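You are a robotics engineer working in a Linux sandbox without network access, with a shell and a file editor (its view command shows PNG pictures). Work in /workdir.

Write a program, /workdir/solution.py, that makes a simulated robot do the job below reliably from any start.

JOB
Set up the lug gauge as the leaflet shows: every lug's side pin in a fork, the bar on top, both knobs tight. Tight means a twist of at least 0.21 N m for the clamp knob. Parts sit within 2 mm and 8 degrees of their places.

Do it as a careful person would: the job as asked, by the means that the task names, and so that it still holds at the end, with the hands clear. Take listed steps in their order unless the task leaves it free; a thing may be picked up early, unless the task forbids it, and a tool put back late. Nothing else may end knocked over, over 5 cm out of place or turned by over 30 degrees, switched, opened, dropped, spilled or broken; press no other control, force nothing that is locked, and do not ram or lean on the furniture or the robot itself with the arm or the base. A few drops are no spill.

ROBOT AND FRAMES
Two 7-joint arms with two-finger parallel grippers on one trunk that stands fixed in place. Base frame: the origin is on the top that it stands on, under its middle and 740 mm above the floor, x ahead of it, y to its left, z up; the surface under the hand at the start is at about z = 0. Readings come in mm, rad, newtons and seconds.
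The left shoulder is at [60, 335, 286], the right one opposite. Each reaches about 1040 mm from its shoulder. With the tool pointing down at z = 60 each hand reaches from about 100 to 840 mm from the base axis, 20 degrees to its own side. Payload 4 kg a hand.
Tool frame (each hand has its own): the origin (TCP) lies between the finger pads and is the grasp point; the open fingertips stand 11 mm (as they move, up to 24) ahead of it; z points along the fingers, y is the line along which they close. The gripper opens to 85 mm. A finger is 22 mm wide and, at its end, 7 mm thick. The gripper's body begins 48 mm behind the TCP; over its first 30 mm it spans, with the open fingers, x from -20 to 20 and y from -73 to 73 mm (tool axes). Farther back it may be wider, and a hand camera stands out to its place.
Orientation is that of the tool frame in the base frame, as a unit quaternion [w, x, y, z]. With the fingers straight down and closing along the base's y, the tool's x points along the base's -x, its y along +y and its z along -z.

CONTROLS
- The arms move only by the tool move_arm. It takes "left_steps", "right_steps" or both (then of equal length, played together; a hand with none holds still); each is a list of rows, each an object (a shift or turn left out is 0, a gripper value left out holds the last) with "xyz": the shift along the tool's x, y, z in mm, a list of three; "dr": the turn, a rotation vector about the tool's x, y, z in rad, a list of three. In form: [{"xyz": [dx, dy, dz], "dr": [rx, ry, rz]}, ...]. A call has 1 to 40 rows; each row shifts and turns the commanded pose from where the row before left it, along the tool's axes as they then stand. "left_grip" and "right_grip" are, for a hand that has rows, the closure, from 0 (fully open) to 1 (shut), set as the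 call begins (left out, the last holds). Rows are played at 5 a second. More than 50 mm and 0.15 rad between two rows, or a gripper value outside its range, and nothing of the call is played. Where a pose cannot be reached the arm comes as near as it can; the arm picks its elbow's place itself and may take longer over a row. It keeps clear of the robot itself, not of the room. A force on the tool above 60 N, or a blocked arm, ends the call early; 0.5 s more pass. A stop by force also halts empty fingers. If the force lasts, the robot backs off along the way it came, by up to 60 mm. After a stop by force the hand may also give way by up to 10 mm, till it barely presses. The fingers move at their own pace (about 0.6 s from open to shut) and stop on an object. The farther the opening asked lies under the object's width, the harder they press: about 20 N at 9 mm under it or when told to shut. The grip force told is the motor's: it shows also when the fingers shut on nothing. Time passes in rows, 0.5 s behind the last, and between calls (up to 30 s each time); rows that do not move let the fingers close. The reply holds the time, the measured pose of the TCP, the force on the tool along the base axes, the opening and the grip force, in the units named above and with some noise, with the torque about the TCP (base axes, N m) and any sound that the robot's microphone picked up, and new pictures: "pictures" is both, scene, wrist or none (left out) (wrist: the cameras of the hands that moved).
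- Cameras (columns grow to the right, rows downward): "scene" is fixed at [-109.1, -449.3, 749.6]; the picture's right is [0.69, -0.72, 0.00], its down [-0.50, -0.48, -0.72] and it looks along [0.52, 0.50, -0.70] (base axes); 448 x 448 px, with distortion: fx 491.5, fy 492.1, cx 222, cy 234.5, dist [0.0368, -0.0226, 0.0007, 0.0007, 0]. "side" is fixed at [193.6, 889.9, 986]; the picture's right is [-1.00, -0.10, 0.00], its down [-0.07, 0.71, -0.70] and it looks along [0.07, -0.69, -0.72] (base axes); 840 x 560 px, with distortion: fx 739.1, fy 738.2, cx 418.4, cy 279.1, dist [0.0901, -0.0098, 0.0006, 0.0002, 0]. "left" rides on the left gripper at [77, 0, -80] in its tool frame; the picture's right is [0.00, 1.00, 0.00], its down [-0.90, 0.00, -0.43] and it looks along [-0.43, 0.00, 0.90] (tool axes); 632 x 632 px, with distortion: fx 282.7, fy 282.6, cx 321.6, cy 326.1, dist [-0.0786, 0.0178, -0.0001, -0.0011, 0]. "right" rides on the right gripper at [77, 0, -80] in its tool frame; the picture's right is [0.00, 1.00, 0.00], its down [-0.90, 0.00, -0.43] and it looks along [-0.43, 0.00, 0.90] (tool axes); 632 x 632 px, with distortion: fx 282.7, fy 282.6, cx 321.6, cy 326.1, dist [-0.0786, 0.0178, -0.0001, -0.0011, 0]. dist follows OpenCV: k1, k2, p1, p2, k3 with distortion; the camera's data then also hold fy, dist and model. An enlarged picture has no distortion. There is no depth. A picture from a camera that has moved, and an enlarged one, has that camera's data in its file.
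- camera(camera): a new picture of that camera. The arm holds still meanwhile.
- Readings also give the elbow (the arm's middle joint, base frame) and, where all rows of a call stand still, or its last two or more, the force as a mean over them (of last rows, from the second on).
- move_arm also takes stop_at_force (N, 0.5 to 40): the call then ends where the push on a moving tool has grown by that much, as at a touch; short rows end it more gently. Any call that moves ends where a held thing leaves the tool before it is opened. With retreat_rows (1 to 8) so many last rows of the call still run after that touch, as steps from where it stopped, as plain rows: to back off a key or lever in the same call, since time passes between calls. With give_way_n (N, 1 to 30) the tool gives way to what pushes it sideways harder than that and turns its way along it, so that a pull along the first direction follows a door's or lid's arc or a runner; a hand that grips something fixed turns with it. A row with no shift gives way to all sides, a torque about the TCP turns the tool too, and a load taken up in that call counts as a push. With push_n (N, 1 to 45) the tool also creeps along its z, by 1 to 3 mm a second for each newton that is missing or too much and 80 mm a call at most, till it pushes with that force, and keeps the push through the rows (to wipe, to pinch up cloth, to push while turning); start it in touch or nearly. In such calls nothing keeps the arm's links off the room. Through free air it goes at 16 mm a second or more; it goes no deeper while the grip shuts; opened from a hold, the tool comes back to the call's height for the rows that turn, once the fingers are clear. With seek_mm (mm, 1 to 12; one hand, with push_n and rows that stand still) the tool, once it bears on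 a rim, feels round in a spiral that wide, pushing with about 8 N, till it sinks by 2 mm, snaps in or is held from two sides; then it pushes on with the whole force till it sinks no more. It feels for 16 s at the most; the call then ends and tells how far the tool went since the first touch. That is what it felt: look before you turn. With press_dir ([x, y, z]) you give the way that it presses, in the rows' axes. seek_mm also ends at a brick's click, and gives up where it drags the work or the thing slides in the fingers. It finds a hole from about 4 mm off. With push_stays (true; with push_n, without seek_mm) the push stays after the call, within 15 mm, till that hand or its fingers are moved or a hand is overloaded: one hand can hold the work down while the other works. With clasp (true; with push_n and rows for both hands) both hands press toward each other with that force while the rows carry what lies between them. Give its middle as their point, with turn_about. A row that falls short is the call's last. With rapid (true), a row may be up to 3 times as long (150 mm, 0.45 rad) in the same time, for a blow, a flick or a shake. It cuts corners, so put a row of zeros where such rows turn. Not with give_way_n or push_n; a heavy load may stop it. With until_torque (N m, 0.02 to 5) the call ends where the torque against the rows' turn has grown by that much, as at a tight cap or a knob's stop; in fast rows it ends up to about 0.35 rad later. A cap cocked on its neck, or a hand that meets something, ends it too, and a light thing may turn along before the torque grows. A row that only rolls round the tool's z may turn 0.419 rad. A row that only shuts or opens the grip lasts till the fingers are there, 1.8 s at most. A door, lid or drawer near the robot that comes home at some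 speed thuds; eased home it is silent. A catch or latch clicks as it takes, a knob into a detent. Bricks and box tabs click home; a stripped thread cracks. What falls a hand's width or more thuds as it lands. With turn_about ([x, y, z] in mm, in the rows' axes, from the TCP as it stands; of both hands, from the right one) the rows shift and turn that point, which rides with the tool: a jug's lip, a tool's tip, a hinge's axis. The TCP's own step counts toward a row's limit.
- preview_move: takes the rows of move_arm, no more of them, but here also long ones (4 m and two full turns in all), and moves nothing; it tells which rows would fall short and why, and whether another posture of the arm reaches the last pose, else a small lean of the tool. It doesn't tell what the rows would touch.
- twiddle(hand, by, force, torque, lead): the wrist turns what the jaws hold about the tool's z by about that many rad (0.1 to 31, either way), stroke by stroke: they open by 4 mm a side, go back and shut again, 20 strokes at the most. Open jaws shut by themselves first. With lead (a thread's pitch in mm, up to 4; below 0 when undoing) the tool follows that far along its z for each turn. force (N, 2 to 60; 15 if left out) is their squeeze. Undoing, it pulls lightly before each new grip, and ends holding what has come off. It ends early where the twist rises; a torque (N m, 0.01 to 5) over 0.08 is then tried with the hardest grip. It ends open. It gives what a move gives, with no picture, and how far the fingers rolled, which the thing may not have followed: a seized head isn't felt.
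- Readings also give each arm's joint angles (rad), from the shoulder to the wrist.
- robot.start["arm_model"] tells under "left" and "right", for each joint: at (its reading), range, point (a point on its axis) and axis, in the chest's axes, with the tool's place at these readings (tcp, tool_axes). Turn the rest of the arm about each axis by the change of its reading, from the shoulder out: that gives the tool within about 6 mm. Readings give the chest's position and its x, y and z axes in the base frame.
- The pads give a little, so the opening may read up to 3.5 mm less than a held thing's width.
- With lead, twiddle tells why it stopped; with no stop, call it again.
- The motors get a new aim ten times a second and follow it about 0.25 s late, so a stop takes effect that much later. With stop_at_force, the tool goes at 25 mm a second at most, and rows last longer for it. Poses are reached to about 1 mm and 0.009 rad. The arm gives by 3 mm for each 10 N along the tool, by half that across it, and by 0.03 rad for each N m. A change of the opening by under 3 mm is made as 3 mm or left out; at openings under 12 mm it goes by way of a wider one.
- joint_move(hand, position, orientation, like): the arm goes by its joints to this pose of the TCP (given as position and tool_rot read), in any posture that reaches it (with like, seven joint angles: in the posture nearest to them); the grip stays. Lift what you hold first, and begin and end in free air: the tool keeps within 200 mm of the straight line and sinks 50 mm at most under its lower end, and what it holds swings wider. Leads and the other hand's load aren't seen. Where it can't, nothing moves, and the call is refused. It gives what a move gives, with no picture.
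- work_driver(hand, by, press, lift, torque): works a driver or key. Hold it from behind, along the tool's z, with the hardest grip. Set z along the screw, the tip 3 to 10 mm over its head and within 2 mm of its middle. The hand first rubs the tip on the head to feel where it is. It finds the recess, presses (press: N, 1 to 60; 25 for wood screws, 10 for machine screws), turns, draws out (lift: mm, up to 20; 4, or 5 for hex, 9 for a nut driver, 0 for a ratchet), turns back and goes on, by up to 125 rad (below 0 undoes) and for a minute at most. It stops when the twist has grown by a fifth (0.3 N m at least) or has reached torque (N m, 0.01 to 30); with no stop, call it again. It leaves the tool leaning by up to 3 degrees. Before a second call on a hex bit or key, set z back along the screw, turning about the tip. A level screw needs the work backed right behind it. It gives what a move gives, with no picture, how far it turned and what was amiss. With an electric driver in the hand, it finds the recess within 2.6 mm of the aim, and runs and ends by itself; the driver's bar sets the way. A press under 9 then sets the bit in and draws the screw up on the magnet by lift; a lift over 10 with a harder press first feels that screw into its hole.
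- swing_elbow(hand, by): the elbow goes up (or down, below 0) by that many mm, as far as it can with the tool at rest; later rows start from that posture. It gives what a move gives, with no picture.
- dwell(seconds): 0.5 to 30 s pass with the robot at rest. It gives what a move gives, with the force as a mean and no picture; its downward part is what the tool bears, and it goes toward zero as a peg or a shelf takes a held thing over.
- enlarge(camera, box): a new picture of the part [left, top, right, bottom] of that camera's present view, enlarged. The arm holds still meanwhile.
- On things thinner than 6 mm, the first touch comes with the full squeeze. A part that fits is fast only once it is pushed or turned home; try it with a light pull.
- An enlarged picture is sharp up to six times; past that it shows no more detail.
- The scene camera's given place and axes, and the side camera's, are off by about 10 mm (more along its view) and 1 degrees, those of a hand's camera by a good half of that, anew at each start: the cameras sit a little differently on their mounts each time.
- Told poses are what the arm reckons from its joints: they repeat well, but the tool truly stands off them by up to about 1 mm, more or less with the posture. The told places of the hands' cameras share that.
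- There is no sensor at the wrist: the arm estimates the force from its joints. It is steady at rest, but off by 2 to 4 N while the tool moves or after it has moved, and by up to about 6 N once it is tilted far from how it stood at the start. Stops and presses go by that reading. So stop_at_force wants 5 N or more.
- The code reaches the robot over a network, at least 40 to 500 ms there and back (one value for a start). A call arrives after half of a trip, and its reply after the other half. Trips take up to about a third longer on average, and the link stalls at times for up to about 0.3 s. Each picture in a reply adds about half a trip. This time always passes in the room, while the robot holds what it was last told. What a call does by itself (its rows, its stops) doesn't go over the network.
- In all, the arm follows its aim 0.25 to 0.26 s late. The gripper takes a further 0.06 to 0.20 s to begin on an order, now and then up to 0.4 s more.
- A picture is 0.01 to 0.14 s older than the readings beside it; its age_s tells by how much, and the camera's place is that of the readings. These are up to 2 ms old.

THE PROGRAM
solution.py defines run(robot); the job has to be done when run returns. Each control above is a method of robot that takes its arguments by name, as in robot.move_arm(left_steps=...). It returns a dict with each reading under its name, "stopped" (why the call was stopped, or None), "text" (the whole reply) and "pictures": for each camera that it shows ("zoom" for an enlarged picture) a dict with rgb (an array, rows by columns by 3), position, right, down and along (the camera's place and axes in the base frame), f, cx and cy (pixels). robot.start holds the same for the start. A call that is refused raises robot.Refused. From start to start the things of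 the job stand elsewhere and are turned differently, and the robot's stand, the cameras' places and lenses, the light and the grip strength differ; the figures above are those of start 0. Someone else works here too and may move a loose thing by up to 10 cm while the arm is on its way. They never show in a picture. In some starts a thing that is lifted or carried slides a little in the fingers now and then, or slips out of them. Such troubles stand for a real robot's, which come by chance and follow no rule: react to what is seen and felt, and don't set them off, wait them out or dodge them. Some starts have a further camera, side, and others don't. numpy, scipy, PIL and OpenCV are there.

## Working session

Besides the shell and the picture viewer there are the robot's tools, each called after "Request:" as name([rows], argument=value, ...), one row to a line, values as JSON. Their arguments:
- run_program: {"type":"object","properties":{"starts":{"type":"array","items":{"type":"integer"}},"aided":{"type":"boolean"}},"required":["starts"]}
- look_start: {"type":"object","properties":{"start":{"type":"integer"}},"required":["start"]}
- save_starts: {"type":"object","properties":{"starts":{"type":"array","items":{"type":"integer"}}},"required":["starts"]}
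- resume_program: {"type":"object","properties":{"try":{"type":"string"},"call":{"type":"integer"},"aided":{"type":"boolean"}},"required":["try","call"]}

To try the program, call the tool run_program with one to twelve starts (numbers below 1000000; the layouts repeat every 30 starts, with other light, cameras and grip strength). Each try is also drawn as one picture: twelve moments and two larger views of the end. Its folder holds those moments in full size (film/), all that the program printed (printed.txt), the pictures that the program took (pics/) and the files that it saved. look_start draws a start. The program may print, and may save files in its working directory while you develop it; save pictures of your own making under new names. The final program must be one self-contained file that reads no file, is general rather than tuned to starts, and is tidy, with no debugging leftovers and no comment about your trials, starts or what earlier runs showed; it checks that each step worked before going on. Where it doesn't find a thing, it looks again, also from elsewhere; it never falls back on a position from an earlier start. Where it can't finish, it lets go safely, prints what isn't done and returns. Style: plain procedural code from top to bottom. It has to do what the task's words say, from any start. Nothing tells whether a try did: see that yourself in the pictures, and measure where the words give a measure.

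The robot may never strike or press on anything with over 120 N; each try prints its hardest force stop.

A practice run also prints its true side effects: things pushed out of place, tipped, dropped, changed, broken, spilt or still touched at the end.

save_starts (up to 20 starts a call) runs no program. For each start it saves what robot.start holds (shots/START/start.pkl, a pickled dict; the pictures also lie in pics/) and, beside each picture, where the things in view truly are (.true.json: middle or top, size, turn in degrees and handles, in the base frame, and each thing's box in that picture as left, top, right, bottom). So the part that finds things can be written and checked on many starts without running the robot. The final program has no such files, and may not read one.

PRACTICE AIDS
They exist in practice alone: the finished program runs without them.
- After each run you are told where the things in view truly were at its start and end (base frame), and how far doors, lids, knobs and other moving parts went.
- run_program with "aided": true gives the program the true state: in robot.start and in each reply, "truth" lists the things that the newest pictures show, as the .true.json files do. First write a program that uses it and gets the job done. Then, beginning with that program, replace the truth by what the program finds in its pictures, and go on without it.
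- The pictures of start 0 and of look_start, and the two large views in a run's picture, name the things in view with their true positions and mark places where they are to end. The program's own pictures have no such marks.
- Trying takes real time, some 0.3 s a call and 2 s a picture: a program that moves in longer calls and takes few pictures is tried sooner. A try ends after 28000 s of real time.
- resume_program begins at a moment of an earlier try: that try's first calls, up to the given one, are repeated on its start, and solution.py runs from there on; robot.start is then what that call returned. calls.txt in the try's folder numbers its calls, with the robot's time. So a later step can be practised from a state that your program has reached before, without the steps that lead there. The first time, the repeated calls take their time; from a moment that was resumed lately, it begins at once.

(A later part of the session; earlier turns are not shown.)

```bash
cd /workdir && cat src/h_job.py
```

```text
# ---------------------------------------------------------------- taking a part

def close_look(job, kind, centre):
    """Looks at what lies near centre; returns its place if it is a loose part of this kind."""
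    centre = np.r_[centre[:2], max(centre[2], job['board'][2, 3] + 4)]
    radius = MODELS[kind]['radius']
    views = look_twice(job, centre, radius + 20)
    if not views:
        return None
    tilts = (0,) if radius > 100 else (0, 15) if radius > 30 else (0, 18, 36)
    T, share = locate(kind, views, centre, 18, tilts, covers=[(MODELS['base'], job['base'], 0.0)])
    if share < 0.47 and radius < 30:
        T, share = max((T, share), locate_tumbled(kind, views, centre), key=lambda f: f[1])
    log('close', kind, job['hand'], ypr(T), round(share, 2))  # DBG
    dbg('close', views, [(kind, T)])  # DBG
    if share < (0.41 if radius < 30 else 0.36) or in_seats(job, kind, middle(kind, T)[None])[0]:
        return None
    return T if kind not in LUG_SIDE or lug_colour(views, T) == kind else None


def find_part(job, kind):
    """The place of the next loose part of this kind; it is taken off the lists of sightings."""
    for _ in range(min(len(job['loose'][kind]), missing(job, kind) + 5)):
        T = close_look(job, kind, middle(kind, job['loose'][kind].pop(0)))
        if T is not None:
            for k, found in job['loose'].items():
                found[:] = [U for U in found if norm((middle(k, U) - middle(kind, T))[:2]) > 12]
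            return T
    raise Trouble(f'no {kind} part was found')


def excess_width(job, hand, way):
    """How much wider the fingers stand than on the part's two faces."""
    excess = job['now'][hand + '_width'] - way['width']
    if abs(excess) > 4:
        raise Trouble('the part is not between the fingers')
    return excess


def pick(job, kind, T, plan):
    """Grips the part, notes its place in the tool's frame and lifts it."""
    hand, way = plan['hand'], plan['way']
    travel(job, hand, T @ plan['come'] @ at(z=-40), way['open'])
    view = picture(job, hand, middle(kind, T), min(MODELS[kind]['radius'] + 8, 110))
    T0 = T  # DBG
    T, share = fit_pose(kind, [view], T, [1, 1, 0.5, 0.02, 0.02, 0.05], [1, 0.6, 0.3, 0.2, 0.15])
    log('pregrasp', T[:3, 3] - T0[:3, 3], np.degrees(rotvec(T @ inv(T0))), round(share, 2))  # DBG
    dbg('pre', [view], [(kind, T)])  # DBG
    if share < 0.45:
        raise Trouble('the part is no longer where it was')
    move(job, hand, [T @ plan['come'] @ at(z=-17)])
    if press_on(job, hand, T @ plan['come']) > 2:
        job['wary'] += 1
        raise Trouble('the fingers met something')
    held = inv(tool_of(job, hand)) @ T
    fingers(job, hand, 0)
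    log('grip', job['now'][hand + '_width'], job['now'][hand + '_finger_force'], job['now'][hand + '_wrist_force'])  # DBG
    if excess_width(job, hand, way) < 0.7:
        axis, centre = held[:3, :3] @ way['axis'], put(held, way['centre'])
        square = turn(np.cross(axis, [0, np.sign(axis[1]), 0])) @ held[:3, :3]
        held = frame(square, centre * [1, 0, 1] - square @ way['centre'])
    job['held'] = {'kind': kind, 'way': way, 'from': T, 'T': held}
    move(job, hand, [at(z=25) @ job['aim'][hand]])


def release(job, hand):
    """Opens the fingers and draws them back; the part's place becomes the first one to look at again."""
    held, job['held'] = job['held'], None
    job['last'] = held['kind'], tool_of(job, hand) @ held['T']
    fingers(job, hand, held['way']['open'])
    move(job, hand, [job['aim'][hand] @ at(z=-30)])


def set_down(job, hand, place):
    """Lowers the held part onto the board till it touches, and lets go."""
    goal = place @ inv(job['held']['T'])
    travel(job, hand, at(z=18) @ goal)
    press_on(job, hand, at(z=-2.5) @ goal, 8)
    release(job, hand)


def let_go(job):
    """Frees the working hand: what it still holds is put down on the bare board, or else where it came from."""
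    hand, held = job['hand'], job['held']
    if held and job['now'][hand + '_width'] > 4:
        T = tool_of(job, hand) @ held['T']
        places = free_places(job, held['kind'], turn([0, 0, -bearing(T[:, 0])]) @ T[:3, :3])
        try:
            set_down(job, hand, min(places or [held['from']], key=lambda place: strain(hand, place @ inv(held['T']))))
            return
        except Trouble as trouble:
            print('While putting a part down:', trouble)
    job['held'] = None
    fingers(job, hand, job['now'][hand + '_width'] + 8)
    play(job, {hand: route(job, hand, [job['aim'][hand] @ at(z=-30)])})


# ---------------------------------------------------------------- setting a part

# Heights (mm) above its seat at which a part is lined up, and the radius that the pictures take in.
HOVERS = {'red': (24, 12), 'white': (24, 12), 'gold': (20, 8), 'black': (20, 8), 'bar': (40, 28), 'knob': (40, 19)}
SIGHTS = {'red': 75, 'white': 75, 'gold': 36, 'black': 36, 'bar': 150, 'knob': 60}
SEAT_TURNS = {'bar': (0, np.pi), 'knob': np.arange(12) * np.pi / 6}
THREAD_START = 7.5


def held_place(kind, view, held, wide):
    """The held part's place in the tool's frame, as the view shows it, and the share of its edges found."""
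    T = view['tool'] @ held
    pivot = view['tool'] @ at(*middle(kind, held))
    spread = [2, 0.3, 2, 0.01, 0.15, 0.01]
    pitches = np.linspace(-0.2, 0.2, 3 + 2 * int(MODELS[kind]['radius'] / 25))
    guesses = grid([0], [0], (0, -3, 3, 6), [0], pitches, [0]) if wide else [np.zeros(6)]
    shift, _ = max((fit_group([(kind, T)], [view], pivot, spread, [1, 0.6, 0.3], guess=g) for g in guesses), key=lambda f: f[1])
    last, share = fit_group([(kind, shift @ T)], [view], pivot, spread, [0.25, 0.15, 0.12])
    return inv(view['tool']) @ last @ shift @ T, share


def support_of(job, kind, seat):
    """What a part is lined up by, with places in the base's frame."""
    if kind in LUG_SIDE:
        return [(k, T) for k, T in job['placed'] if k in BLOCK_SIDE and T[0, 3] * seat[0, 3] > 0]
    return [('base', np.eye(4))] + [(k, T) for k, T in job['placed'] if (k == 'bar' if kind == 'knob' else k != kind)]


def base_place(job, kind, seat, view, base, covers):
    """The base's place as this view shows it near the seat, and the share of edges found."""
    def refit(T, rise, sigmas):
        things = [(k, T @ U) for k, U in support_of(job, kind, seat)]
        shift, share = fit_group(things, [view], at(*(T @ seat)[:3, 3]), [2, 2, rise, 0.002, 0.002, 0.02], sigmas, covers)
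        return shift @ T, share
    fits = [refit(at(x, y) @ base, 0.01, [1.2, 0.7, 0.4]) for x, y in [(0, 0), *grid((-1.8, 1.8), (-1.8, 1.8))]]
    return refit(max(fits, key=lambda f: f[1])[0], 0.7, [0.4, 0.25, 0.15])


def line_up(job, hand, seat):
    """Brings the held part just over its seat; returns the tool's pose that seats it, and the base's place."""
    held, base = job['held'], job['base']
    kind = held['kind']
    for k, lift in enumerate(HOVERS[kind]):
        goal = at(z=lift) @ base @ seat @ inv(held['T'])
        if norm((goal - job['aim'][hand])[:2, 3]) < 12:
            move(job, hand, [goal])
        else:
            travel(job, hand, goal)
        if excess_width(job, hand, held['way']) > 0.7:
            raise Trouble('the part sits askew in the fingers')
        view = picture(job, hand, put(base @ seat, [0, 0, lift / 2 + 5]), SIGHTS[kind])
        h0, b0 = held['T'], base  # DBG
        T, share = held_place(kind, view, held['T'], not k)
        base, ground = base_place(job, kind, seat, view, base, [(MODELS[kind], view['tool'] @ T, 1.0)])
        log('hover', lift, 'held', middle(kind, T) - middle(kind, h0), np.degrees(rotvec(T @ inv(h0))), round(share, 2),  # DBG
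            'base', (base @ seat - b0 @ seat)[:3, 3], np.degrees(rotvec(base @ inv(b0)))[2].round(2), round(ground, 2), job['now'][hand + '_width'])  # DBG
        dbg('hover', [view], [(kind, view['tool'] @ T)] + [(k, base @ U) for k, U in support_of(job, kind, seat)])  # DBG
        if share < 0.3 or ground < 0.25:
            raise Trouble('the part or its seat is not as expected')
        held['T'] = T
    return base @ seat @ inv(held['T']), base


def is_seated(job, kind, seat, hand, base):
    """Whether a fresh view shows the part in its seat."""
    view = picture(job, hand, middle(kind, base @ seat), SIGHTS[kind])
    base, _ = base_place(job, kind, seat, view, base, [(MODELS[kind], base @ seat, 1.0)])
    T, share = fit_pose(kind, [view], base @ seat, [1, 1, 0.5, 0.05, 0.05, 0.05], [0.8, 0.5, 0.3, 0.2, 0.15])
    off = inv(base @ seat) @ T
    log('seated', off[:3, 3], np.degrees(rotvec(off)), round(share, 2))  # DBG
    dbg('seated', [view], [(kind, T)])  # DBG
    corners, limit = MODELS[kind]['corners'], 2.6 if kind in BLOCK_SIDE else 1.6
    return share > 0.42 and norm(off[:3, 3]) < limit and norm(put(off, corners) - corners, axis=1).max() < limit + 0.9


def is_set(job, kind, seat):
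    """Whether a look from above shows the part in its seat, or a knob on its stud."""
    if kind == 'knob':
        return knob_rise(job, seat) < THREAD_START + 2
    return is_seated(job, kind, seat, look_down(job, (job['base'] @ seat)[:3, 3], 90), job['base'])


def catch_studs(job, hand, goal, radius):
    """Circles the held bar down over the studs' tips; tells whether both ends are seen to have gone on.

    Pressed down with one end still on a stud's top, the bar would tip in the fingers and jam.
    """
    held, tips = job['held'], STUD_TOP - BAR_SEAT[2, 3]
    for depth, rows in ((3.5, 72), (6.5, 36)):
        start, k = (job['aim'][hand] - goal)[2, 3], np.arange(1, rows + 1)
        r = radius * np.minimum(1, np.minimum(k, rows - k) / 5) * (0.8 + 0.2 * np.cos(0.3 * k))
        sway = np.c_[r * np.cos(0.8 * k), r * np.sin(0.8 * k), start + (tips - depth - start) * k / rows]
        poses = [at(*s) @ goal @ at(yaw=a) for s, a in zip(sway, 0.004 * r * np.sin(0.47 * k))]
        if play(job, {hand: [job['aim'][hand]] + poses}):
            return False
        view = picture(job, hand, middle('bar', job['aim'][hand] @ held['T']), SIGHTS['bar'])
        T, share = held_place('bar', view, held['T'], True)
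        ends = put(inv(goal @ held['T']) @ view['tool'] @ T, [[-STUD_X, 0, 0], [STUD_X, 0, 0]])[:, 2] - tips
        log('  catch', depth, ends, round(share, 2), job['now'][hand + '_wrist_force'], (rotvec(inv(goal) @ view['tool']) * 1000).round())  # DBG
        if share < 0.3 or ends.min() > -2 or np.ptp(ends) > 8:
            return False
    return ends.max() < -2.5


def insert(job, hand, goal, slack):
    """Presses the held part down to the goal, feeling for the way in where it catches; tells whether it got there."""
    for push in (press_on, press_on, feel_in, feel_in, feel_in):
        lack = push(job, hand, goal, 10)
        log('lack', round(lack, 2))  # DBG
        if lack < slack:
            return True
    return False


def place(job, hand, seat):
    """Puts the held part into its seat, and a knob onto the start of its stud's thread."""
    kind = job['held']['kind']
    rise, slack = THREAD_START * (kind == 'knob'), 3.3 if kind in LUG_SIDE else 1.8
    for attempt in range(4):
        goal, base = line_up(job, hand, seat)
        job['last'] = kind, at(z=5) @ base @ seat
        settle(job, hand, at(z=HOVERS[kind][1] - 1.5) @ goal)
        if kind == 'bar' and not catch_studs(job, hand, goal, 1.8 + 0.6 * attempt):
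            continue
        if insert(job, hand, at(z=rise) @ goal, slack):
            release(job, hand)
            if is_set(job, kind, seat) if kind == 'knob' else is_seated(job, kind, seat, hand, base):
                return
            break
    raise Trouble(f'the {kind} part did not go into its seat')


def tick_off(job, kind, seat):
    job['placed'].append((kind, seat))
    job['last'], job['wary'] = None, 0


def take_back(job, kind, seat):
    """Counts a part that has left its seat as loose again."""
    job['placed'] = [step for step in job['placed'] if not np.allclose(step[1], seat)]
    job['last'] = kind, job['base'] @ seat
    raise Trouble(f'a {kind} part has left its seat')


def set_part(job, kind, seat):
    """Brings a loose part to its seat, setting it down on the way where one grip does not do."""
    for _ in range(4):
        T = find_part(job, kind)
        options = pick_options(job, kind, T)
        plan = plan_carry(job, kind, T, options, [job['base'] @ seat @ at(yaw=a) for a in SEAT_TURNS.get(kind, (0,))])
        if plan:
            pick(job, kind, T, plan)
            place(job, plan['hand'], inv(job['base']) @ plan['goal'])
            tick_off(job, kind, seat)
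            return
        plan = plan_aside(job, kind, T, options)
        if plan:
            pick(job, kind, T, plan)
            set_down(job, plan['hand'], plan['goal'])
            job['loose'][kind].insert(0, plan['goal'])
        elif missing(job, kind) > 1:
            job['loose'][kind].insert(missing(job, kind) - 1, T)
        else:
            job['last'] = kind, T
            break
    raise Trouble(f'no grasp fits the {kind} part')


def look_down(job, point, height):
    """Brings the hand that reaches best over the point, with its camera square to the bar."""
    poses = [(hand, upright(*point[:2], point[2] + height, bearing(job['base'][:, 1]) + a)) for hand in HANDS for a in (0, np.pi)]
    hand, T = min(poses, key=lambda p: strain(*p) + 0.3 * abs(twist_of(*p)) + 0.7 * (p[0] != job['hand']))
    take_turn(job, hand)
    now = job['aim'][hand]
    if norm((now - T)[:2, 3]) < 12 and now[2, 2] < -0.99:
        move(job, hand, [at(z=T[2, 3] - now[2, 3]) @ now, T], 55)
    else:
        travel(job, hand, T, 55)
    return hand


def review_lugs(job):
    """Looks at every lug again before the bar covers it; one that has left its seat counts as loose."""
    if any(norm((T - job['base'] @ BAR_SEAT)[:2, 3]) < 30 for T in job['loose']['bar'][:1]):
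        return
    for kind, side in LUG_SIDE.items():
        hand = look_down(job, put(job['base'], [55 * side, 0, 0]), 100)
        for seat in [seat for k, seat in job['placed'] if k == kind]:
            if not is_seated(job, kind, seat, hand, job['base']):
                take_back(job, kind, seat)


# ---------------------------------------------------------------- the knobs

LEAD, NEAR_BAR = 1.25, 1.3
KNOB_ROOM = make_body([lathe(0, 0, [(15, 0), (15, 23)])])


def knob_rise(job, seat):
    """How far (mm) the knob on this stud stands above the bar, as a fresh view shows it; infinite with none."""
    place = job['base'] @ seat
    hand = look_down(job, place[:3, 3], 55)
    view = picture(job, hand, middle('knob', place), SIGHTS['knob'])
    fits = [fit_group([('bar', job['base'] @ BAR_SEAT)], [view], at(*place[:3, 3], bearing(job['base'][:, 0])),
                      [2, 2, 0.7, 0.002, 0.002, 0.02], [1, 0.6, 0.4, 0.25, 0.15], [(KNOB_ROOM, place, 0.5)], guess)
            for guess in grid((-2, 0, 2), (-3, -1.5, 0, 1.5, 3), [0], [0], [0], [0])]
    shift, ground = max(fits, key=lambda f: f[1])
    fits = [fit_pose('knob', [view], shift @ place @ at(z=z, yaw=yaw), [0.1, 0.1, 2, 0.005, 0.005, 0.2], [0.8, 0.5, 0.3, 0.2, 0.15])
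            for z, yaw in grid((0, 2.5, 5, 7.5), (0, 0.17, 0.35))]
    T, share = max(fits, key=lambda f: f[1])
    log('rise', hand, '+-'[int(seat[0, 3] < 0)], (inv(shift @ place) @ T)[:3, 3], round(share, 2), 'bar', (shift @ place - place)[:3, 3], round(ground, 2), job['now']['time_s'])  # DBG
    dbg('rise', [view], [('knob', T), ('bar', shift @ job['base'] @ BAR_SEAT)])  # DBG
    if share < 0.39 or ground < 0.4:
        return np.inf
    job['base'] = at(*(shift @ place - place)[:2, 3]) @ job['base']
    return (inv(shift @ place) @ T)[2, 3]


def turn_knob(job, seat, rise, by, torque):
    """Turns the knob that the hand stands over; tells whether its twist rose to the torque."""
    if rise == np.inf:
        take_back(job, 'knob', seat)
    hand = job['hand']
    goal = frame(job['aim'][hand][:3, :3], put(job['base'] @ seat, [0, 0, rise + 6 + tip_z(28.8)]))
    move(job, hand, [at(z=12) @ goal], 40)
    settle(job, hand, goal)
    job['now'] = job['robot'].twiddle(hand=hand, by=by, lead=LEAD, torque=torque)
    job['aim'][hand] = tool_of(job, hand)
    log('twiddle', round(by, 1), torque, (inv(goal) @ job['aim'][hand])[:3, 3], [l for l in job['now']['text'].split('\n') if not l.startswith(('left_', 'right_', 'chest'))])  # DBG
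    return 'rose to the torque' in (job['now']['stopped'] or '')


def run_down(job, seats):
    """Screws the knobs down by turns, always the higher one: one that went ahead would rock the bar over its lug."""
    rises = [THREAD_START + 1] * 2
    for _ in range(30):
        k = int(rises[1] >= rises[0])
        rise = knob_rise(job, seats[k])
        by = np.clip((rise - NEAR_BAR) / LEAD * 2 * np.pi, 2.2, 18)
        if turn_knob(job, seats[k], rise, by, 0.15) and rise < 2.5:
            return seats[k], seats[1 - k]
        rises[k] = rise - by / (2 * np.pi) * LEAD
    raise Trouble('a knob does not run down its stud')


def tighten(job, seat):
    """Twists the knob well past the 0.21 N m asked for; a weak grip slips over its corners and must do with less."""
    for torque in (0.34, 0.34, 0.3, 0.27, 0.24):
        if turn_knob(job, seat, knob_rise(job, seat), 6, torque):
            return
    raise Trouble('a knob does not come tight')


def clamp(job):
    """Runs both knobs down, tightens them in turn and checks that they and the bar sit right."""
    last, first = run_down(job, [seat for _, seat in STEPS[-2:]])
    mark(job, 'down')  # DBG
    for seat in (first, last, first):
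        tighten(job, seat)
    if max(abs(knob_rise(job, seat)) for seat in (first, last)) > 1.8:
        raise Trouble('a knob is tight but not down on the bar')
    if not is_set(job, 'bar', BAR_SEAT):
        raise Trouble('the bar does not lie level')


# ---------------------------------------------------------------- the job

def take_stock(job):
    """Surveys the table. The part that was handled last may sit in its seat after all; else it is sought where it was."""
    survey(job)
    if job['last'] and is_set(job, *steps_left(job)[0]):
        tick_off(job, *steps_left(job)[0])
    if job['last']:
        job['loose'][job['last'][0]].insert(0, job['last'][1])
        job['last'] = None


def work(job):
    """Does the leaflet's steps that are left."""
    while steps_left(job):
        kind, seat = steps_left(job)[0]
        mark(job, 'step')  # DBG
        log('=====', kind, job['now']['time_s'])  # DBG
        if kind == 'bar':
            review_lugs(job)
        set_part(job, kind, seat)
    mark(job, 'clamp')  # DBG
    clamp(job)


def run(robot):
    start = robot.start
    job = {'robot': robot, 'now': start, 'hand': 'left', 'surveys': 0, 'base': None, 'loose': {}, 'placed': [],
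           'held': None, 'last': None, 'wary': 0,
           'lens': {hand: start['pictures'][hand] for hand in HANDS}, 'skew': {hand: np.eye(4) for hand in HANDS}}
    job['aim'] = {hand: tool_of(job, hand) for hand in HANDS}
    job['mount'] = {hand: inv(tool_of(job, hand)) @ told_place(job['lens'][hand]) for hand in HANDS}
    job['finger_views'] = calibrate_on_fingers(job)
    persist(job)


def persist(job):
    """Works through the job; after a mishap it frees the hand, looks at everything again and goes on."""
    done, setbacks = False, {}
    while not done and max(setbacks.values(), default=0) < 6:
        try:
            take_stock(job)
            work(job)
            done = True
        except (Trouble, job['robot'].Refused) as trouble:
            print('Setback:', trouble)
            log('TROUBLE', trouble, job['now']['time_s'])  # DBG
            setbacks[len(job['placed'])] = setbacks.get(len(job['placed']), 0) + 1
            let_go(job)
    for hand in HANDS:
        play(job, {hand: route(job, hand, overhead(job['aim'][hand], parking(hand)))})
    if done:
        print('The gauge is set up and both knobs are tight.')
    else:
        print('Not done. Parts not set:', ', '.join(kind for kind, _ in steps_left(job)) or 'none', '- the knobs may not be tight.')
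```

```bash
cd /workdir && cat src/a_geo.py src/b_models.py src/c_vis.py
```

```text
from functools import lru_cache

import cv2
import numpy as np
from scipy.spatial import ConvexHull
from scipy.spatial.transform import Rotation

inv, norm = np.linalg.inv, np.linalg.norm


# ---------------------------------------------------------------- frames

def frame(R=np.eye(3), p=(0, 0, 0)):
    T = np.eye(4)
    T[:3, :3], T[:3, 3] = R, p
    return T


def turn(v):
    return Rotation.from_rotvec(v).as_matrix()


def rotvec(R):
    return Rotation.from_matrix(R[:3, :3]).as_rotvec()


def at(x=0.0, y=0.0, z=0.0, yaw=0.0):
    return frame(turn([0, 0, yaw]), (x, y, z))


def step_of(v):
    return frame(turn(v[3:6]), v[:3])


def put(T, P):
    return np.asarray(P, float) @ T[:3, :3].T + T[:3, 3]


def bearing(v):
    return np.arctan2(v[1], v[0])


def wrap(a):
    return (a + np.pi) % (2 * np.pi) - np.pi


def tilt_of(T):
    return np.arccos(np.clip(T[2, 2], -1, 1))


def is_near(A, B, shift, angle):
    return norm(A[:3, 3] - B[:3, 3]) < shift and norm(rotvec(inv(A) @ B)) < angle


def grid(*axes):
    return np.stack(np.meshgrid(*axes, indexing='ij'), -1).reshape(-1, len(axes)).astype(float)


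# ---------------------------------------------------------------- shapes

def box(x0, x1, y0, y1, z0, z1):
    return grid((x0, x1), (y0, y1), (z0, z1))


def lathe(x, y, profile, sides=16):
    a = np.arange(sides) * 2 * np.pi / sides
    return np.vstack([np.c_[x + r * np.cos(a), y + r * np.sin(a), np.full(sides, z)] for r, z in profile])


def make_body(solids):
    """A union of convex solids, each given by its corners."""
    planes = [np.unique(ConvexHull(s).equations.round(5), axis=0) for s in solids]
    corners = np.vstack(solids)
    mid = (corners.min(0) + corners.max(0)) / 2
    return {'solids': solids, 'planes': np.vstack(planes), 'first': np.cumsum([0] + [len(p) for p in planes[:-1]]),
            'corners': corners, 'mid': mid, 'radius': norm(corners - mid, axis=1).max()}


def gap_to(body, P):
    """About how far each point lies outside the body."""
    d = P @ body['planes'][:, :3].T + body['planes'][:, 3]
    return np.maximum.reduceat(d, body['first'], axis=1).min(axis=1)


def hidden(body, P, eye, margin=-0.08):
    """Which of the points the body hides from the eye (all in the body's frame)."""
    s = P @ body['planes'][:, :3].T + body['planes'][:, 3] - margin
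    d = (eye - P) @ body['planes'][:, :3].T + 1e-9
    enter = np.maximum.reduceat(np.where(d < 0, -s / d, 0), body['first'], axis=1)
    leave = np.minimum.reduceat(np.where(d > 0, -s / d, 1), body['first'], axis=1)
    return (np.maximum(enter, 0) < leave).any(axis=1)


def make_model(solids, holes=(), spacing=1.0):
    """A body with points along its edges; holes are rims (x, y, z, radius, 1 on top or -1 below)."""
    model, rows = make_body(solids), []
    for corners in solids:
        hull = ConvexHull(corners)
        for i, near in enumerate(hull.neighbors):
            for c, j in enumerate(near):
                n1, n2 = hull.equations[i, :3], hull.equations[j, :3]
                if j > i and n1 @ n2 < 0.9999:
                    a, b = corners[np.delete(hull.simplices[i], c)]
                    n = max(1, round(norm(b - a) / spacing))
                    rows += [np.r_[a + (b - a) * (m + 0.5) / n, (b - a) / norm(b - a), n1, n2] for m in range(n)]
    for x, y, z, r, side in holes:
        for a in np.linspace(0, 2 * np.pi, max(16, round(9 * r / spacing)), endpoint=False):
            rows.append([x + r * np.cos(a), y + r * np.sin(a), z, -np.sin(a), np.cos(a), 0, 0, 0, side, 0, 0, side])
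    P, T, N1, N2 = np.split(np.array(rows), 4, axis=1)
    free = (gap_to(model, P + 0.15 * N1 - 0.05 * N2) > 0) & (gap_to(model, P + 0.15 * N2 - 0.05 * N1) > 0)
    bend = (N1 * N2).sum(1)
    model.update(P=P[free], T=T[free], N1=N1[free], N2=N2[free], sharp=((bend < 0.75) | (bend > 0.9999))[free])
    return model


# ---------------------------------------------------------------- the kit's parts and the gripper (mm)

STUD_X, STUD_Y, STUD_TOP = 128.0, 9.0, 48.0
NESTS = np.array([-38.0, -5.0, 28.0])
BLOCK_SIDE = {'red': -1, 'white': 1}
LUG_SIDE = {'gold': -1, 'black': 1}


def board_model():
    """Origin in the middle of the top; y points away from the label."""
    pads = [box(x - 24, x + 24, y - 24, y + 24, 0, 4) for x in (-200, 200) for y in (-49.2, 12.8, 74.8)]
    rests = [box(x - 3, x + 3, 97, 127, 0, 8) for x in (-75, 75)]
    return make_model([box(-329.3, 329.3, -139.3, 139.3, -10, 0)] + pads + rests, spacing=5)


def base_model():
    """Origin in the middle of the top; the dowels stand toward -y."""
    dowels = [lathe(x, -20, [(3, 0), (3, 5.2), (1.6, 8.9)], 12) for x in (-81, -29, 21, 89)]
    studs = [lathe(x, STUD_Y, [(4, 0), (4, STUD_TOP - 2), (3.1, STUD_TOP)]) for x in (-STUD_X, STUD_X)]
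    return make_model([box(-144.4, 144.4, -35.5, 35.5, -16, 0)] + dowels + studs, spacing=2)


def block_model(side):
    """Origin in the middle of the bottom; three nests, each with a peg, two rails and a fork."""
    solids = [box(-52, 52, -24.5, 24.5, 0, 12)]
    rail = ((5.8, 12), (8.65, 12), (5.8, 13.75), (6.87, 15.13), (8.65, 15.13))
    prong = grid((2.72, 5.08), (12, 19.5))
    for x in side * NESTS:
        solids.append(lathe(x, -6, [(2, 12), (2, 15.7), (1, 17.57)], 12))
        for k in (-1, 1):
            solids.append(np.array([[x + k * a, y, z] for y in (0.5, 16.55) for a, z in rail]))
            solids.append(np.array([[x + side * a, 11.5 + k * y, z] for a in (11.1, 14.9) for y, z in prong]))
    return make_model(solids, [(k * (30 + 4 * side), -17.5, 12, 3.32, 1) for k in (-1, 1)], 1.5)


def lug_model(side):
    """Origin under the middle of the cube; the tongue points along x, the side pin along side * y."""
    def side_pin(profile):
        return lathe(0, 6.63, profile, 12)[:, [0, 2, 1]] * [1, side, 1]
    tongue = np.vstack([box(0, 1, -5.5, 5.5, 0, 2.4), lathe(17.55, 0, [(5.5, 0), (5.5, 2.4)])])
    solids = [box(-5, 5, -5.5, 5.5, 0, 11.2), tongue, lathe(0, 0, [(1.8, 11), (1.8, 15.4), (1.3, 15.9)], 12),
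              side_pin([(1.95, 4), (1.95, 14.7), (1.45, 15.2)]), side_pin([(2.6, 4), (2.6, 8)])]
    return make_model(solids, [(17.55, 0, 2.4, 2.32, 1), (17.55, 0, 0, 2.32, -1)], 0.7)


def bar_model():
    """Origin in the middle of the bottom."""
    holes = [(k * STUD_X, 0, 10, 4.16, 1) for k in (-1, 1)]
    holes += [(k * (55 + x), 0, 10, 2.5, 1) for k in (-1, 1) for x in NESTS]
    return make_model([box(-140, 140, -9, 9, 0, 10)], holes, 2)


def knob_model():
    """Origin under the hub; twelve flats."""
    solids = [lathe(0, 0, [(14.9, 5), (14.9, 15)], 12), lathe(0, 0, [(8, 0), (8, 5)], 12)]
    return make_model(solids, [(0, 0, 15, 4.36, 1), (0, 0, 0, 4.36, -1)], 0.8)


def tip_z(width):
    """How far the fingertips stand ahead of the TCP at this opening."""
    return np.sqrt(57.15 ** 2 - (width / 2 - 5.5) ** 2) - 32.85


def pad_corners(side):
    """A finger's pad, with the origin at the tip of its inner face."""
    rim = [(6.1 + 4.9 * np.cos(a), 4.9 * np.sin(a) - 4.9) for a in np.linspace(0, np.pi / 2, 5)] + [(11, -37.5)]
    return np.array([[k * x, side * y, z] for x, z in rim for k in (-1, 1) for y in (0, 6.6)])


def finger_solids(width):
    """Both fingers in the tool frame: pads, the ribs behind them and the links above."""
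    pad = box(-11, 11, 0, 6.6, -37.5, 0)
    rib = np.vstack([box(-8, 8, 6, y, -38, z) for y, z in ((7, -4.5), (11.5, -7), (14, -12))])
    link = np.vstack([box(-14, 14, -1, 20, -50, -36), box(-19, 19, -1, 32, -72, -55)])
    return [(s + [0, width / 2, tip_z(width)]) * [1, side, 1] for side in (-1, 1) for s in (pad, rib, link)]


MODELS = {'board': board_model(), 'base': base_model(), 'bar': bar_model(), 'knob': knob_model(),
          **{kind: block_model(side) for kind, side in BLOCK_SIDE.items()},
          **{kind: lug_model(side) for kind, side in LUG_SIDE.items()}}
PADS = {side: make_model([pad_corners(side)], spacing=0.5) for side in (-1, 1)}
KNOB_HOLE = make_body([lathe(0, 0, [(4.1, -0.1), (4.1, 0.1)])])
BOARD_SLAB, BOARD_PADS = make_body(MODELS['board']['solids'][:1]), make_body(MODELS['board']['solids'][1:])


def middle(kind, T):
    return put(T, MODELS[kind]['mid'])


def leaflet():
    """The leaflet's steps in order: each part's kind and its seat in the base's frame."""
    blocks = {kind: at(55 * side, -2.5, 0) for kind, side in BLOCK_SIDE.items()}
    steps = list(blocks.items())
    for block, lug in (('red', 'gold'), ('white', 'black')):
        steps += [(lug, blocks[block] @ at(LUG_SIDE[lug] * x, 11.53, 12, -np.pi / 2)) for x in NESTS]
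    return steps + [('bar', at(0, STUD_Y, 23.2))] + [('knob', at(x, STUD_Y, 33.2)) for x in (-STUD_X, STUD_X)]


STEPS = leaflet()
BAR_SEAT = dict(STEPS)['bar']


def steps_left(job):
    return [step for step in STEPS if not any(step[0] == kind and np.allclose(step[1], seat) for kind, seat in job['placed'])]


def missing(job, kind):
    return sum(k == kind for k, _ in steps_left(job))


# ---------------------------------------------------------------- laying models on pictures

def tone_of(kind, img):
    """A grey picture in which this kind of thing is brighter than what it lies on."""
    red, green, blue = np.moveaxis(2 * np.log(img), 2, 0)
    if kind == 'board':
        return blue - red
    if kind in ('base', 'bar'):
        return red - blue
    if kind == 'red':
        return np.maximum(red - green, 0.45)
    if kind == 'gold':
        return np.maximum(green - blue, 0.35)
    if kind == 'white':
        return red
    return -np.maximum(np.maximum(red, green), blue + 0.5 * (blue - red))


def make_view(pic, cam, tool, width):
    """A picture without distortion, with the places of its camera and of the fingers in it."""
    img = cv2.GaussianBlur(np.sqrt(pic['rgb'].astype(np.float32) + 4) * 16, (0, 0), 0.8)
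    noise = np.median(norm(img[:, 2:] - img[:, :-2], axis=2))
    return {'img': img, 'f': pic['f'], 'c': np.array([pic['cx'], pic['cy']]), 'size': np.array(img.shape[1::-1]),
            'grain': max(3.0, 2.5 * noise), 'cam': cam, 'tool': tool, 'width': width,
            'rgb': pic['rgb'],  # DBG
            'covers': [(make_body(finger_solids(width)), tool, 0.7)]}


def pixels(view, C):
    """Picture places of points given in the camera's frame."""
    return C[:, :2] / np.maximum(C[:, 2:], 1.0) * view['f'] + view['c']


def seen_edges(model, view, T, covers):
    """Indices of the edge points that show with the model at T in the camera's frame."""
    eye = inv(T)[:3, 3]
    ray = eye - model['P']
    ray /= norm(ray, axis=1)[:, None]
    f1, f2 = (ray * model['N1']).sum(1), (ray * model['N2']).sum(1)
    u = pixels(view, put(T, model['P']))
    ok = (f1 * f2 < 0) | (model['sharp'] & (f1 > 0) & (f2 > 0))
    ok &= (np.abs((ray * model['T']).sum(1)) < 0.95) & (u > 4).all(1) & (u < view['size'] - 5).all(1)
    i = np.flatnonzero(ok)
    i = i[~hidden(model, model['P'][i], eye)]
    for body, place, margin in covers:
        back = inv(place) @ view['cam']
        i = i[~hidden(body, put(back @ T, model['P'][i]), back[:3, 3], margin)]
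    return i


def edge_profiles(model, view, T, i, reach):
    """Where and how strong the picture's edges are across each edge point, within reach (mm) either way."""
    C = put(T, model['P'][i])
    u = pixels(view, C)
    t = pixels(view, put(T, model['P'][i] + 0.1 * model['T'][i])) - u
    t /= norm(t, axis=1)[:, None]
    n = np.c_[-t[:, 1], t[:, 0]]
    scale = view['f'] / C[:, 2]
    half = int(np.clip(reach * scale.max() + 3, 5, 70))
    s = np.arange(-half, half + 1, dtype=float)
    line = 0
    for along in (-2, 0, 2):
        q = (u[:, None] + along * t[:, None] + s[None, :, None] * n[:, None]).astype(np.float32)
        line = line + cv2.remap(view['img'], q[..., 0], q[..., 1], cv2.INTER_LINEAR, borderMode=cv2.BORDER_REPLICATE)
    g = norm(line[:, 2:] - line[:, :-2], axis=2) / 3
    left, mid, right = g[:, :-2], g[:, 1:-1], g[:, 2:]
    peak = (mid > left) & (mid >= right)
    place = s[2:-2] + np.where(peak, 0.5 * (left - right) / np.minimum(left - 2 * mid + right, -1e-6), 0)
    strength = np.where(peak, mid ** 2 / (mid ** 2 + view['grain'] ** 2) * (0.6 + 0.4 * mid / (mid + 25)), 0)
    return {'P': model['P'][i], 'u': u, 'n': n, 'scale': scale, 'place': place / scale[:, None], 'strength': strength}


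def fit(terms, x, spread, sigmas):
    """Moves the numbers x till the models' edges lie on the pictures' edges.

    A term is (model, view, pose, covers), where pose(x) is the model's place in the camera's frame.
    Each number is held near zero with its spread; the sigmas (mm) are the stages from coarse to fine.
    Returns x and the share of the edges that were found.
    """
    x, hold = np.array(x, float), 1 / np.array(spread, float) ** 2
    nudge = np.minimum(np.array(spread) * 1e-2, 1e-3)
    found = [np.zeros(1)]
    for sigma in sigmas:
        sets = []
        for model, view, pose, covers in terms:
            T = pose(x)
            i = seen_edges(model, view, T, covers)
            if len(i) > 8:
                prof = edge_profiles(model, view, T, i, 3 * sigma + 0.5)
                moved = [pixels(view, put(pose(x + e), prof['P'])) - prof['u'] for e in np.diag(nudge)]
                sets.append((prof, (np.array(moved) * prof['n']).sum(2).T / nudge / prof['scale'][:, None]))
        if not sets:
            return x, 0.0
        x0 = x.copy()
        for _ in range(5):
            H, g, found = np.diag(hold), -hold * x, []
            for prof, J in sets:
                blur = np.maximum(sigma, 0.7 / prof['scale'])
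                off = prof['place'] - (J @ (x - x0))[:, None]
                w = prof['strength'] * np.exp(-0.5 * (off / blur[:, None]) ** 2)
                weight = 1 / (8 * blur ** 2 * (w.sum(1) + 0.25))
                H = H + J.T @ ((weight * w.sum(1))[:, None] * J)
                g = g + J.T @ (weight * (w * off).sum(1))
                found.append(w.max(1))
            x = x + 1.3 * np.linalg.solve(H, g)
    return x, float(np.concatenate(found).mean())


def fit_group(things, views, pivot, spread, sigmas, covers=(), guess=np.zeros(6)):
    """The rigid shift (base frame) that lays things (kind, T) on the views, and the share of their edges found.

    The spread and the first guess are along and about the pivot's axes.
    """
    back, terms = inv(pivot), []
    for view in views:
        for kind, T in things:
            others = [(MODELS[k], place, 0.0) for k, place in things if place is not T]
            terms.append((MODELS[kind], view, lambda x, A=inv(view['cam']) @ pivot, B=back @ T: A @ step_of(x) @ B,
                          view['covers'] + list(covers) + others))
    x, share = fit(terms, guess, spread, sigmas)
    return pivot @ step_of(x) @ back, share


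def fit_pose(kind, views, T, spread, sigmas, covers=()):
    """One thing's refined place; the spread is along and about the base frame's axes."""
    shift, share = fit_group([(kind, T)], views, at(*middle(kind, T)), spread, sigmas, covers)
    return shift @ T, share


def shadow(body, T, eye, centre, half, res):
    """The body's outline as the eye sees it on the level plane through centre, filled; res mm a pixel."""
    mask = np.zeros((2 * half + 1,) * 2, np.uint8)
    P = put(T, body['corners']) - eye
    flat = eye[:2] + P[:, :2] * (centre[2] - eye[2]) / np.minimum(P[:, 2:], -1)
    u = (((flat - centre[:2]) / res + half) * 8).astype(np.int32)
    for corners in np.split(u, np.cumsum([len(s) for s in body['solids']])[:-1]):
        cv2.fillConvexPoly(mask, cv2.convexHull(corners), 1, shift=3)
    return mask.astype(np.float32)


def flux_map(view, kind, centre, half, res, covers):
    """A level map whose sum over a shape tells how much of its rim has the kind's tone on the inside."""
    a = np.arange(-half, half + 1) * res
    u = pixels(view, put(inv(view['cam']), centre + grid(a, a, [0])[:, [1, 0, 2]]))
    seen = ((u > 2) & (u < view['size'] - 3)).all(1).reshape(len(a), -1).astype(np.float32)
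    for body, place, _ in view['covers'] + list(covers):
        seen *= 1 - cv2.dilate(shadow(body, place, view['cam'][:3, 3], centre, half, res), np.ones((5, 5)))
    tone = cv2.GaussianBlur(tone_of(kind, view['img']), (0, 0), 0.4 * res * view['f'] / norm(view['cam'][:3, 3] - centre))
    u = u.reshape(len(a), -1, 2).astype(np.float32)
    tone = cv2.remap(tone, u, None, cv2.INTER_LINEAR, borderMode=cv2.BORDER_REPLICATE)
    gy, gx = np.gradient(cv2.GaussianBlur(tone, (0, 0), 1.2))
    gain = seen / (cv2.dilate(np.hypot(gx, gy), np.ones((5, 5))) + 0.06)
    return -np.gradient(gx * gain, axis=1) - np.gradient(gy * gain, axis=0), seen


def search(kind, views, centre, reach, res, turns, rises, count, apart, covers=(), doubt=None):
    """The best places (score, T) for the model's outline with its middle within reach (mm) of centre."""
    model = MODELS[kind]
    centre, n, m = np.array(centre, float), int(reach / res), int(1.25 * model['radius'] / res) + 2
    total = np.zeros((len(rises), len(turns), 2 * n + 1, 2 * n + 1), np.float32)
    shown = np.zeros_like(total)
    for view in views:
        eye = view['cam'][:3, 3]
        slides = np.round(np.outer(rises, centre[:2] - eye[:2]) / (eye[2] - centre[2]) / res).astype(int)
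        spare = np.abs(slides).max()
        flux, seen = flux_map(view, kind, centre, n + m + spare, res, covers)
        if not seen.any():
            continue
        if reach > 80:
            eye = centre + [0, 0, eye[2] - centre[2]]
        for k, R in enumerate(turns):
            T = frame(R, centre - R @ model['mid'])
            mask = shadow(model, T, eye, centre, m, res)
            if kind == 'knob':
                mask += 2 * shadow(KNOB_HOLE, T @ at(z=15 * (R[:, 2] @ (eye - centre) > 0)), eye, centre, m, res)
            rim = np.hypot(*np.gradient(mask))
            rim_sum = rim.sum()
            score = cv2.matchTemplate(flux, mask / rim_sum, cv2.TM_CCORR)
            share = np.ones_like(score) if seen.all() else cv2.matchTemplate(seen, rim / rim_sum, cv2.TM_CCORR)
            for j, (dx, dy) in enumerate(slides + spare):
                total[j, k] += score[dy:dy + 2 * n + 1, dx:dx + 2 * n + 1]
                shown[j, k] += share[dy:dy + 2 * n + 1, dx:dx + 2 * n + 1]
    total /= np.maximum(shown, 1.0) + 0.15
    best, rise, found = total.max(0), total.argmax(0), []
    a = np.arange(-n, n + 1) * res
    if doubt:
        best -= doubt(centre + grid(a, a, [0])[:, [1, 0, 2]]).reshape(len(a), -1)
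    for _ in range(count):
        k, row, col = np.unravel_index(best.argmax(), best.shape)
        middle = centre + [a[col], a[row], rises[rise[k, row, col]]]
        found.append((float(best[k, row, col]), frame(turns[k], middle - turns[k] @ model['mid'])))
        alike = np.einsum('kij,ij->k', turns, turns[k]) >= 1 + 2 * np.cos(apart[1]) - 1e-6
        best[alike] = np.where(np.hypot(a - a[col], a[:, None] - a[row]) < apart[0], -9, best[alike])
    return found


def edge_maps(view, spread):
    """For six directions, how near (within spread pixels) each pixel lies to an edge that way."""
    gx, gy = np.gradient(view['img'], axis=(1, 0))
    maps = []
    for a in np.arange(6) * np.pi / 6:
        across = norm(gx * np.cos(a) + gy * np.sin(a), axis=2)
        along = norm(gy * np.cos(a) - gx * np.sin(a), axis=2)
        g = np.maximum(across - along, 0).astype(np.float32) ** 2
        g = cv2.dilate(g / (g + view['grain'] ** 2), np.ones((int(spread) | 1,) * 2))
        maps.append(cv2.GaussianBlur(g, (0, 0), spread / 2))
    return np.pad(np.array(maps)[:, 1:-1, 1:-1], ((0, 0), (1, 1), (1, 1)))


def shift_scores(model, view, T, shifts):
    """How well the model's edges meet the picture's, for each of the shifts in the camera's frame."""
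    i = seen_edges(model, view, T, ())
    if not len(i):
        return np.zeros(len(shifts))
    i = i[np.linspace(0, len(i) - 1, 60).astype(int)]
    C = put(T, model['P'][i])
    t = pixels(view, put(T, model['P'][i] + 0.1 * model['T'][i])) - pixels(view, C)
    way = np.round(np.arctan2(t[:, 0], -t[:, 1]) * 6 / np.pi).astype(int) % 6
    u = pixels(view, (C[None] + shifts[:, None]).reshape(-1, 3)).round().astype(int)
    u = np.clip(u, 0, view['size'] - 1).reshape(len(shifts), -1, 2)
    if 'edges' not in view:
        view['edges'] = edge_maps(view, 0.012 * view['f'])
    return view['edges'][way, u[..., 1], u[..., 0]].mean(1)


def orientations(yaw_step, yaw_span=360, tilts=(0,), tilt_step=20):
    """Rotations that cover these yaws and tilts (degrees)."""
    out = []
    for tilt in np.radians(tilts):
        ways = max(1, round(360 * np.sin(tilt) / tilt_step))
        for way in np.arange(ways) * 2 * np.pi / ways:
            lean = turn([tilt * np.cos(way), tilt * np.sin(way), 0])
            out += [lean @ turn([0, 0, yaw]) for yaw in np.radians(np.arange(0, yaw_span, yaw_step))]
    return np.array(out)
```

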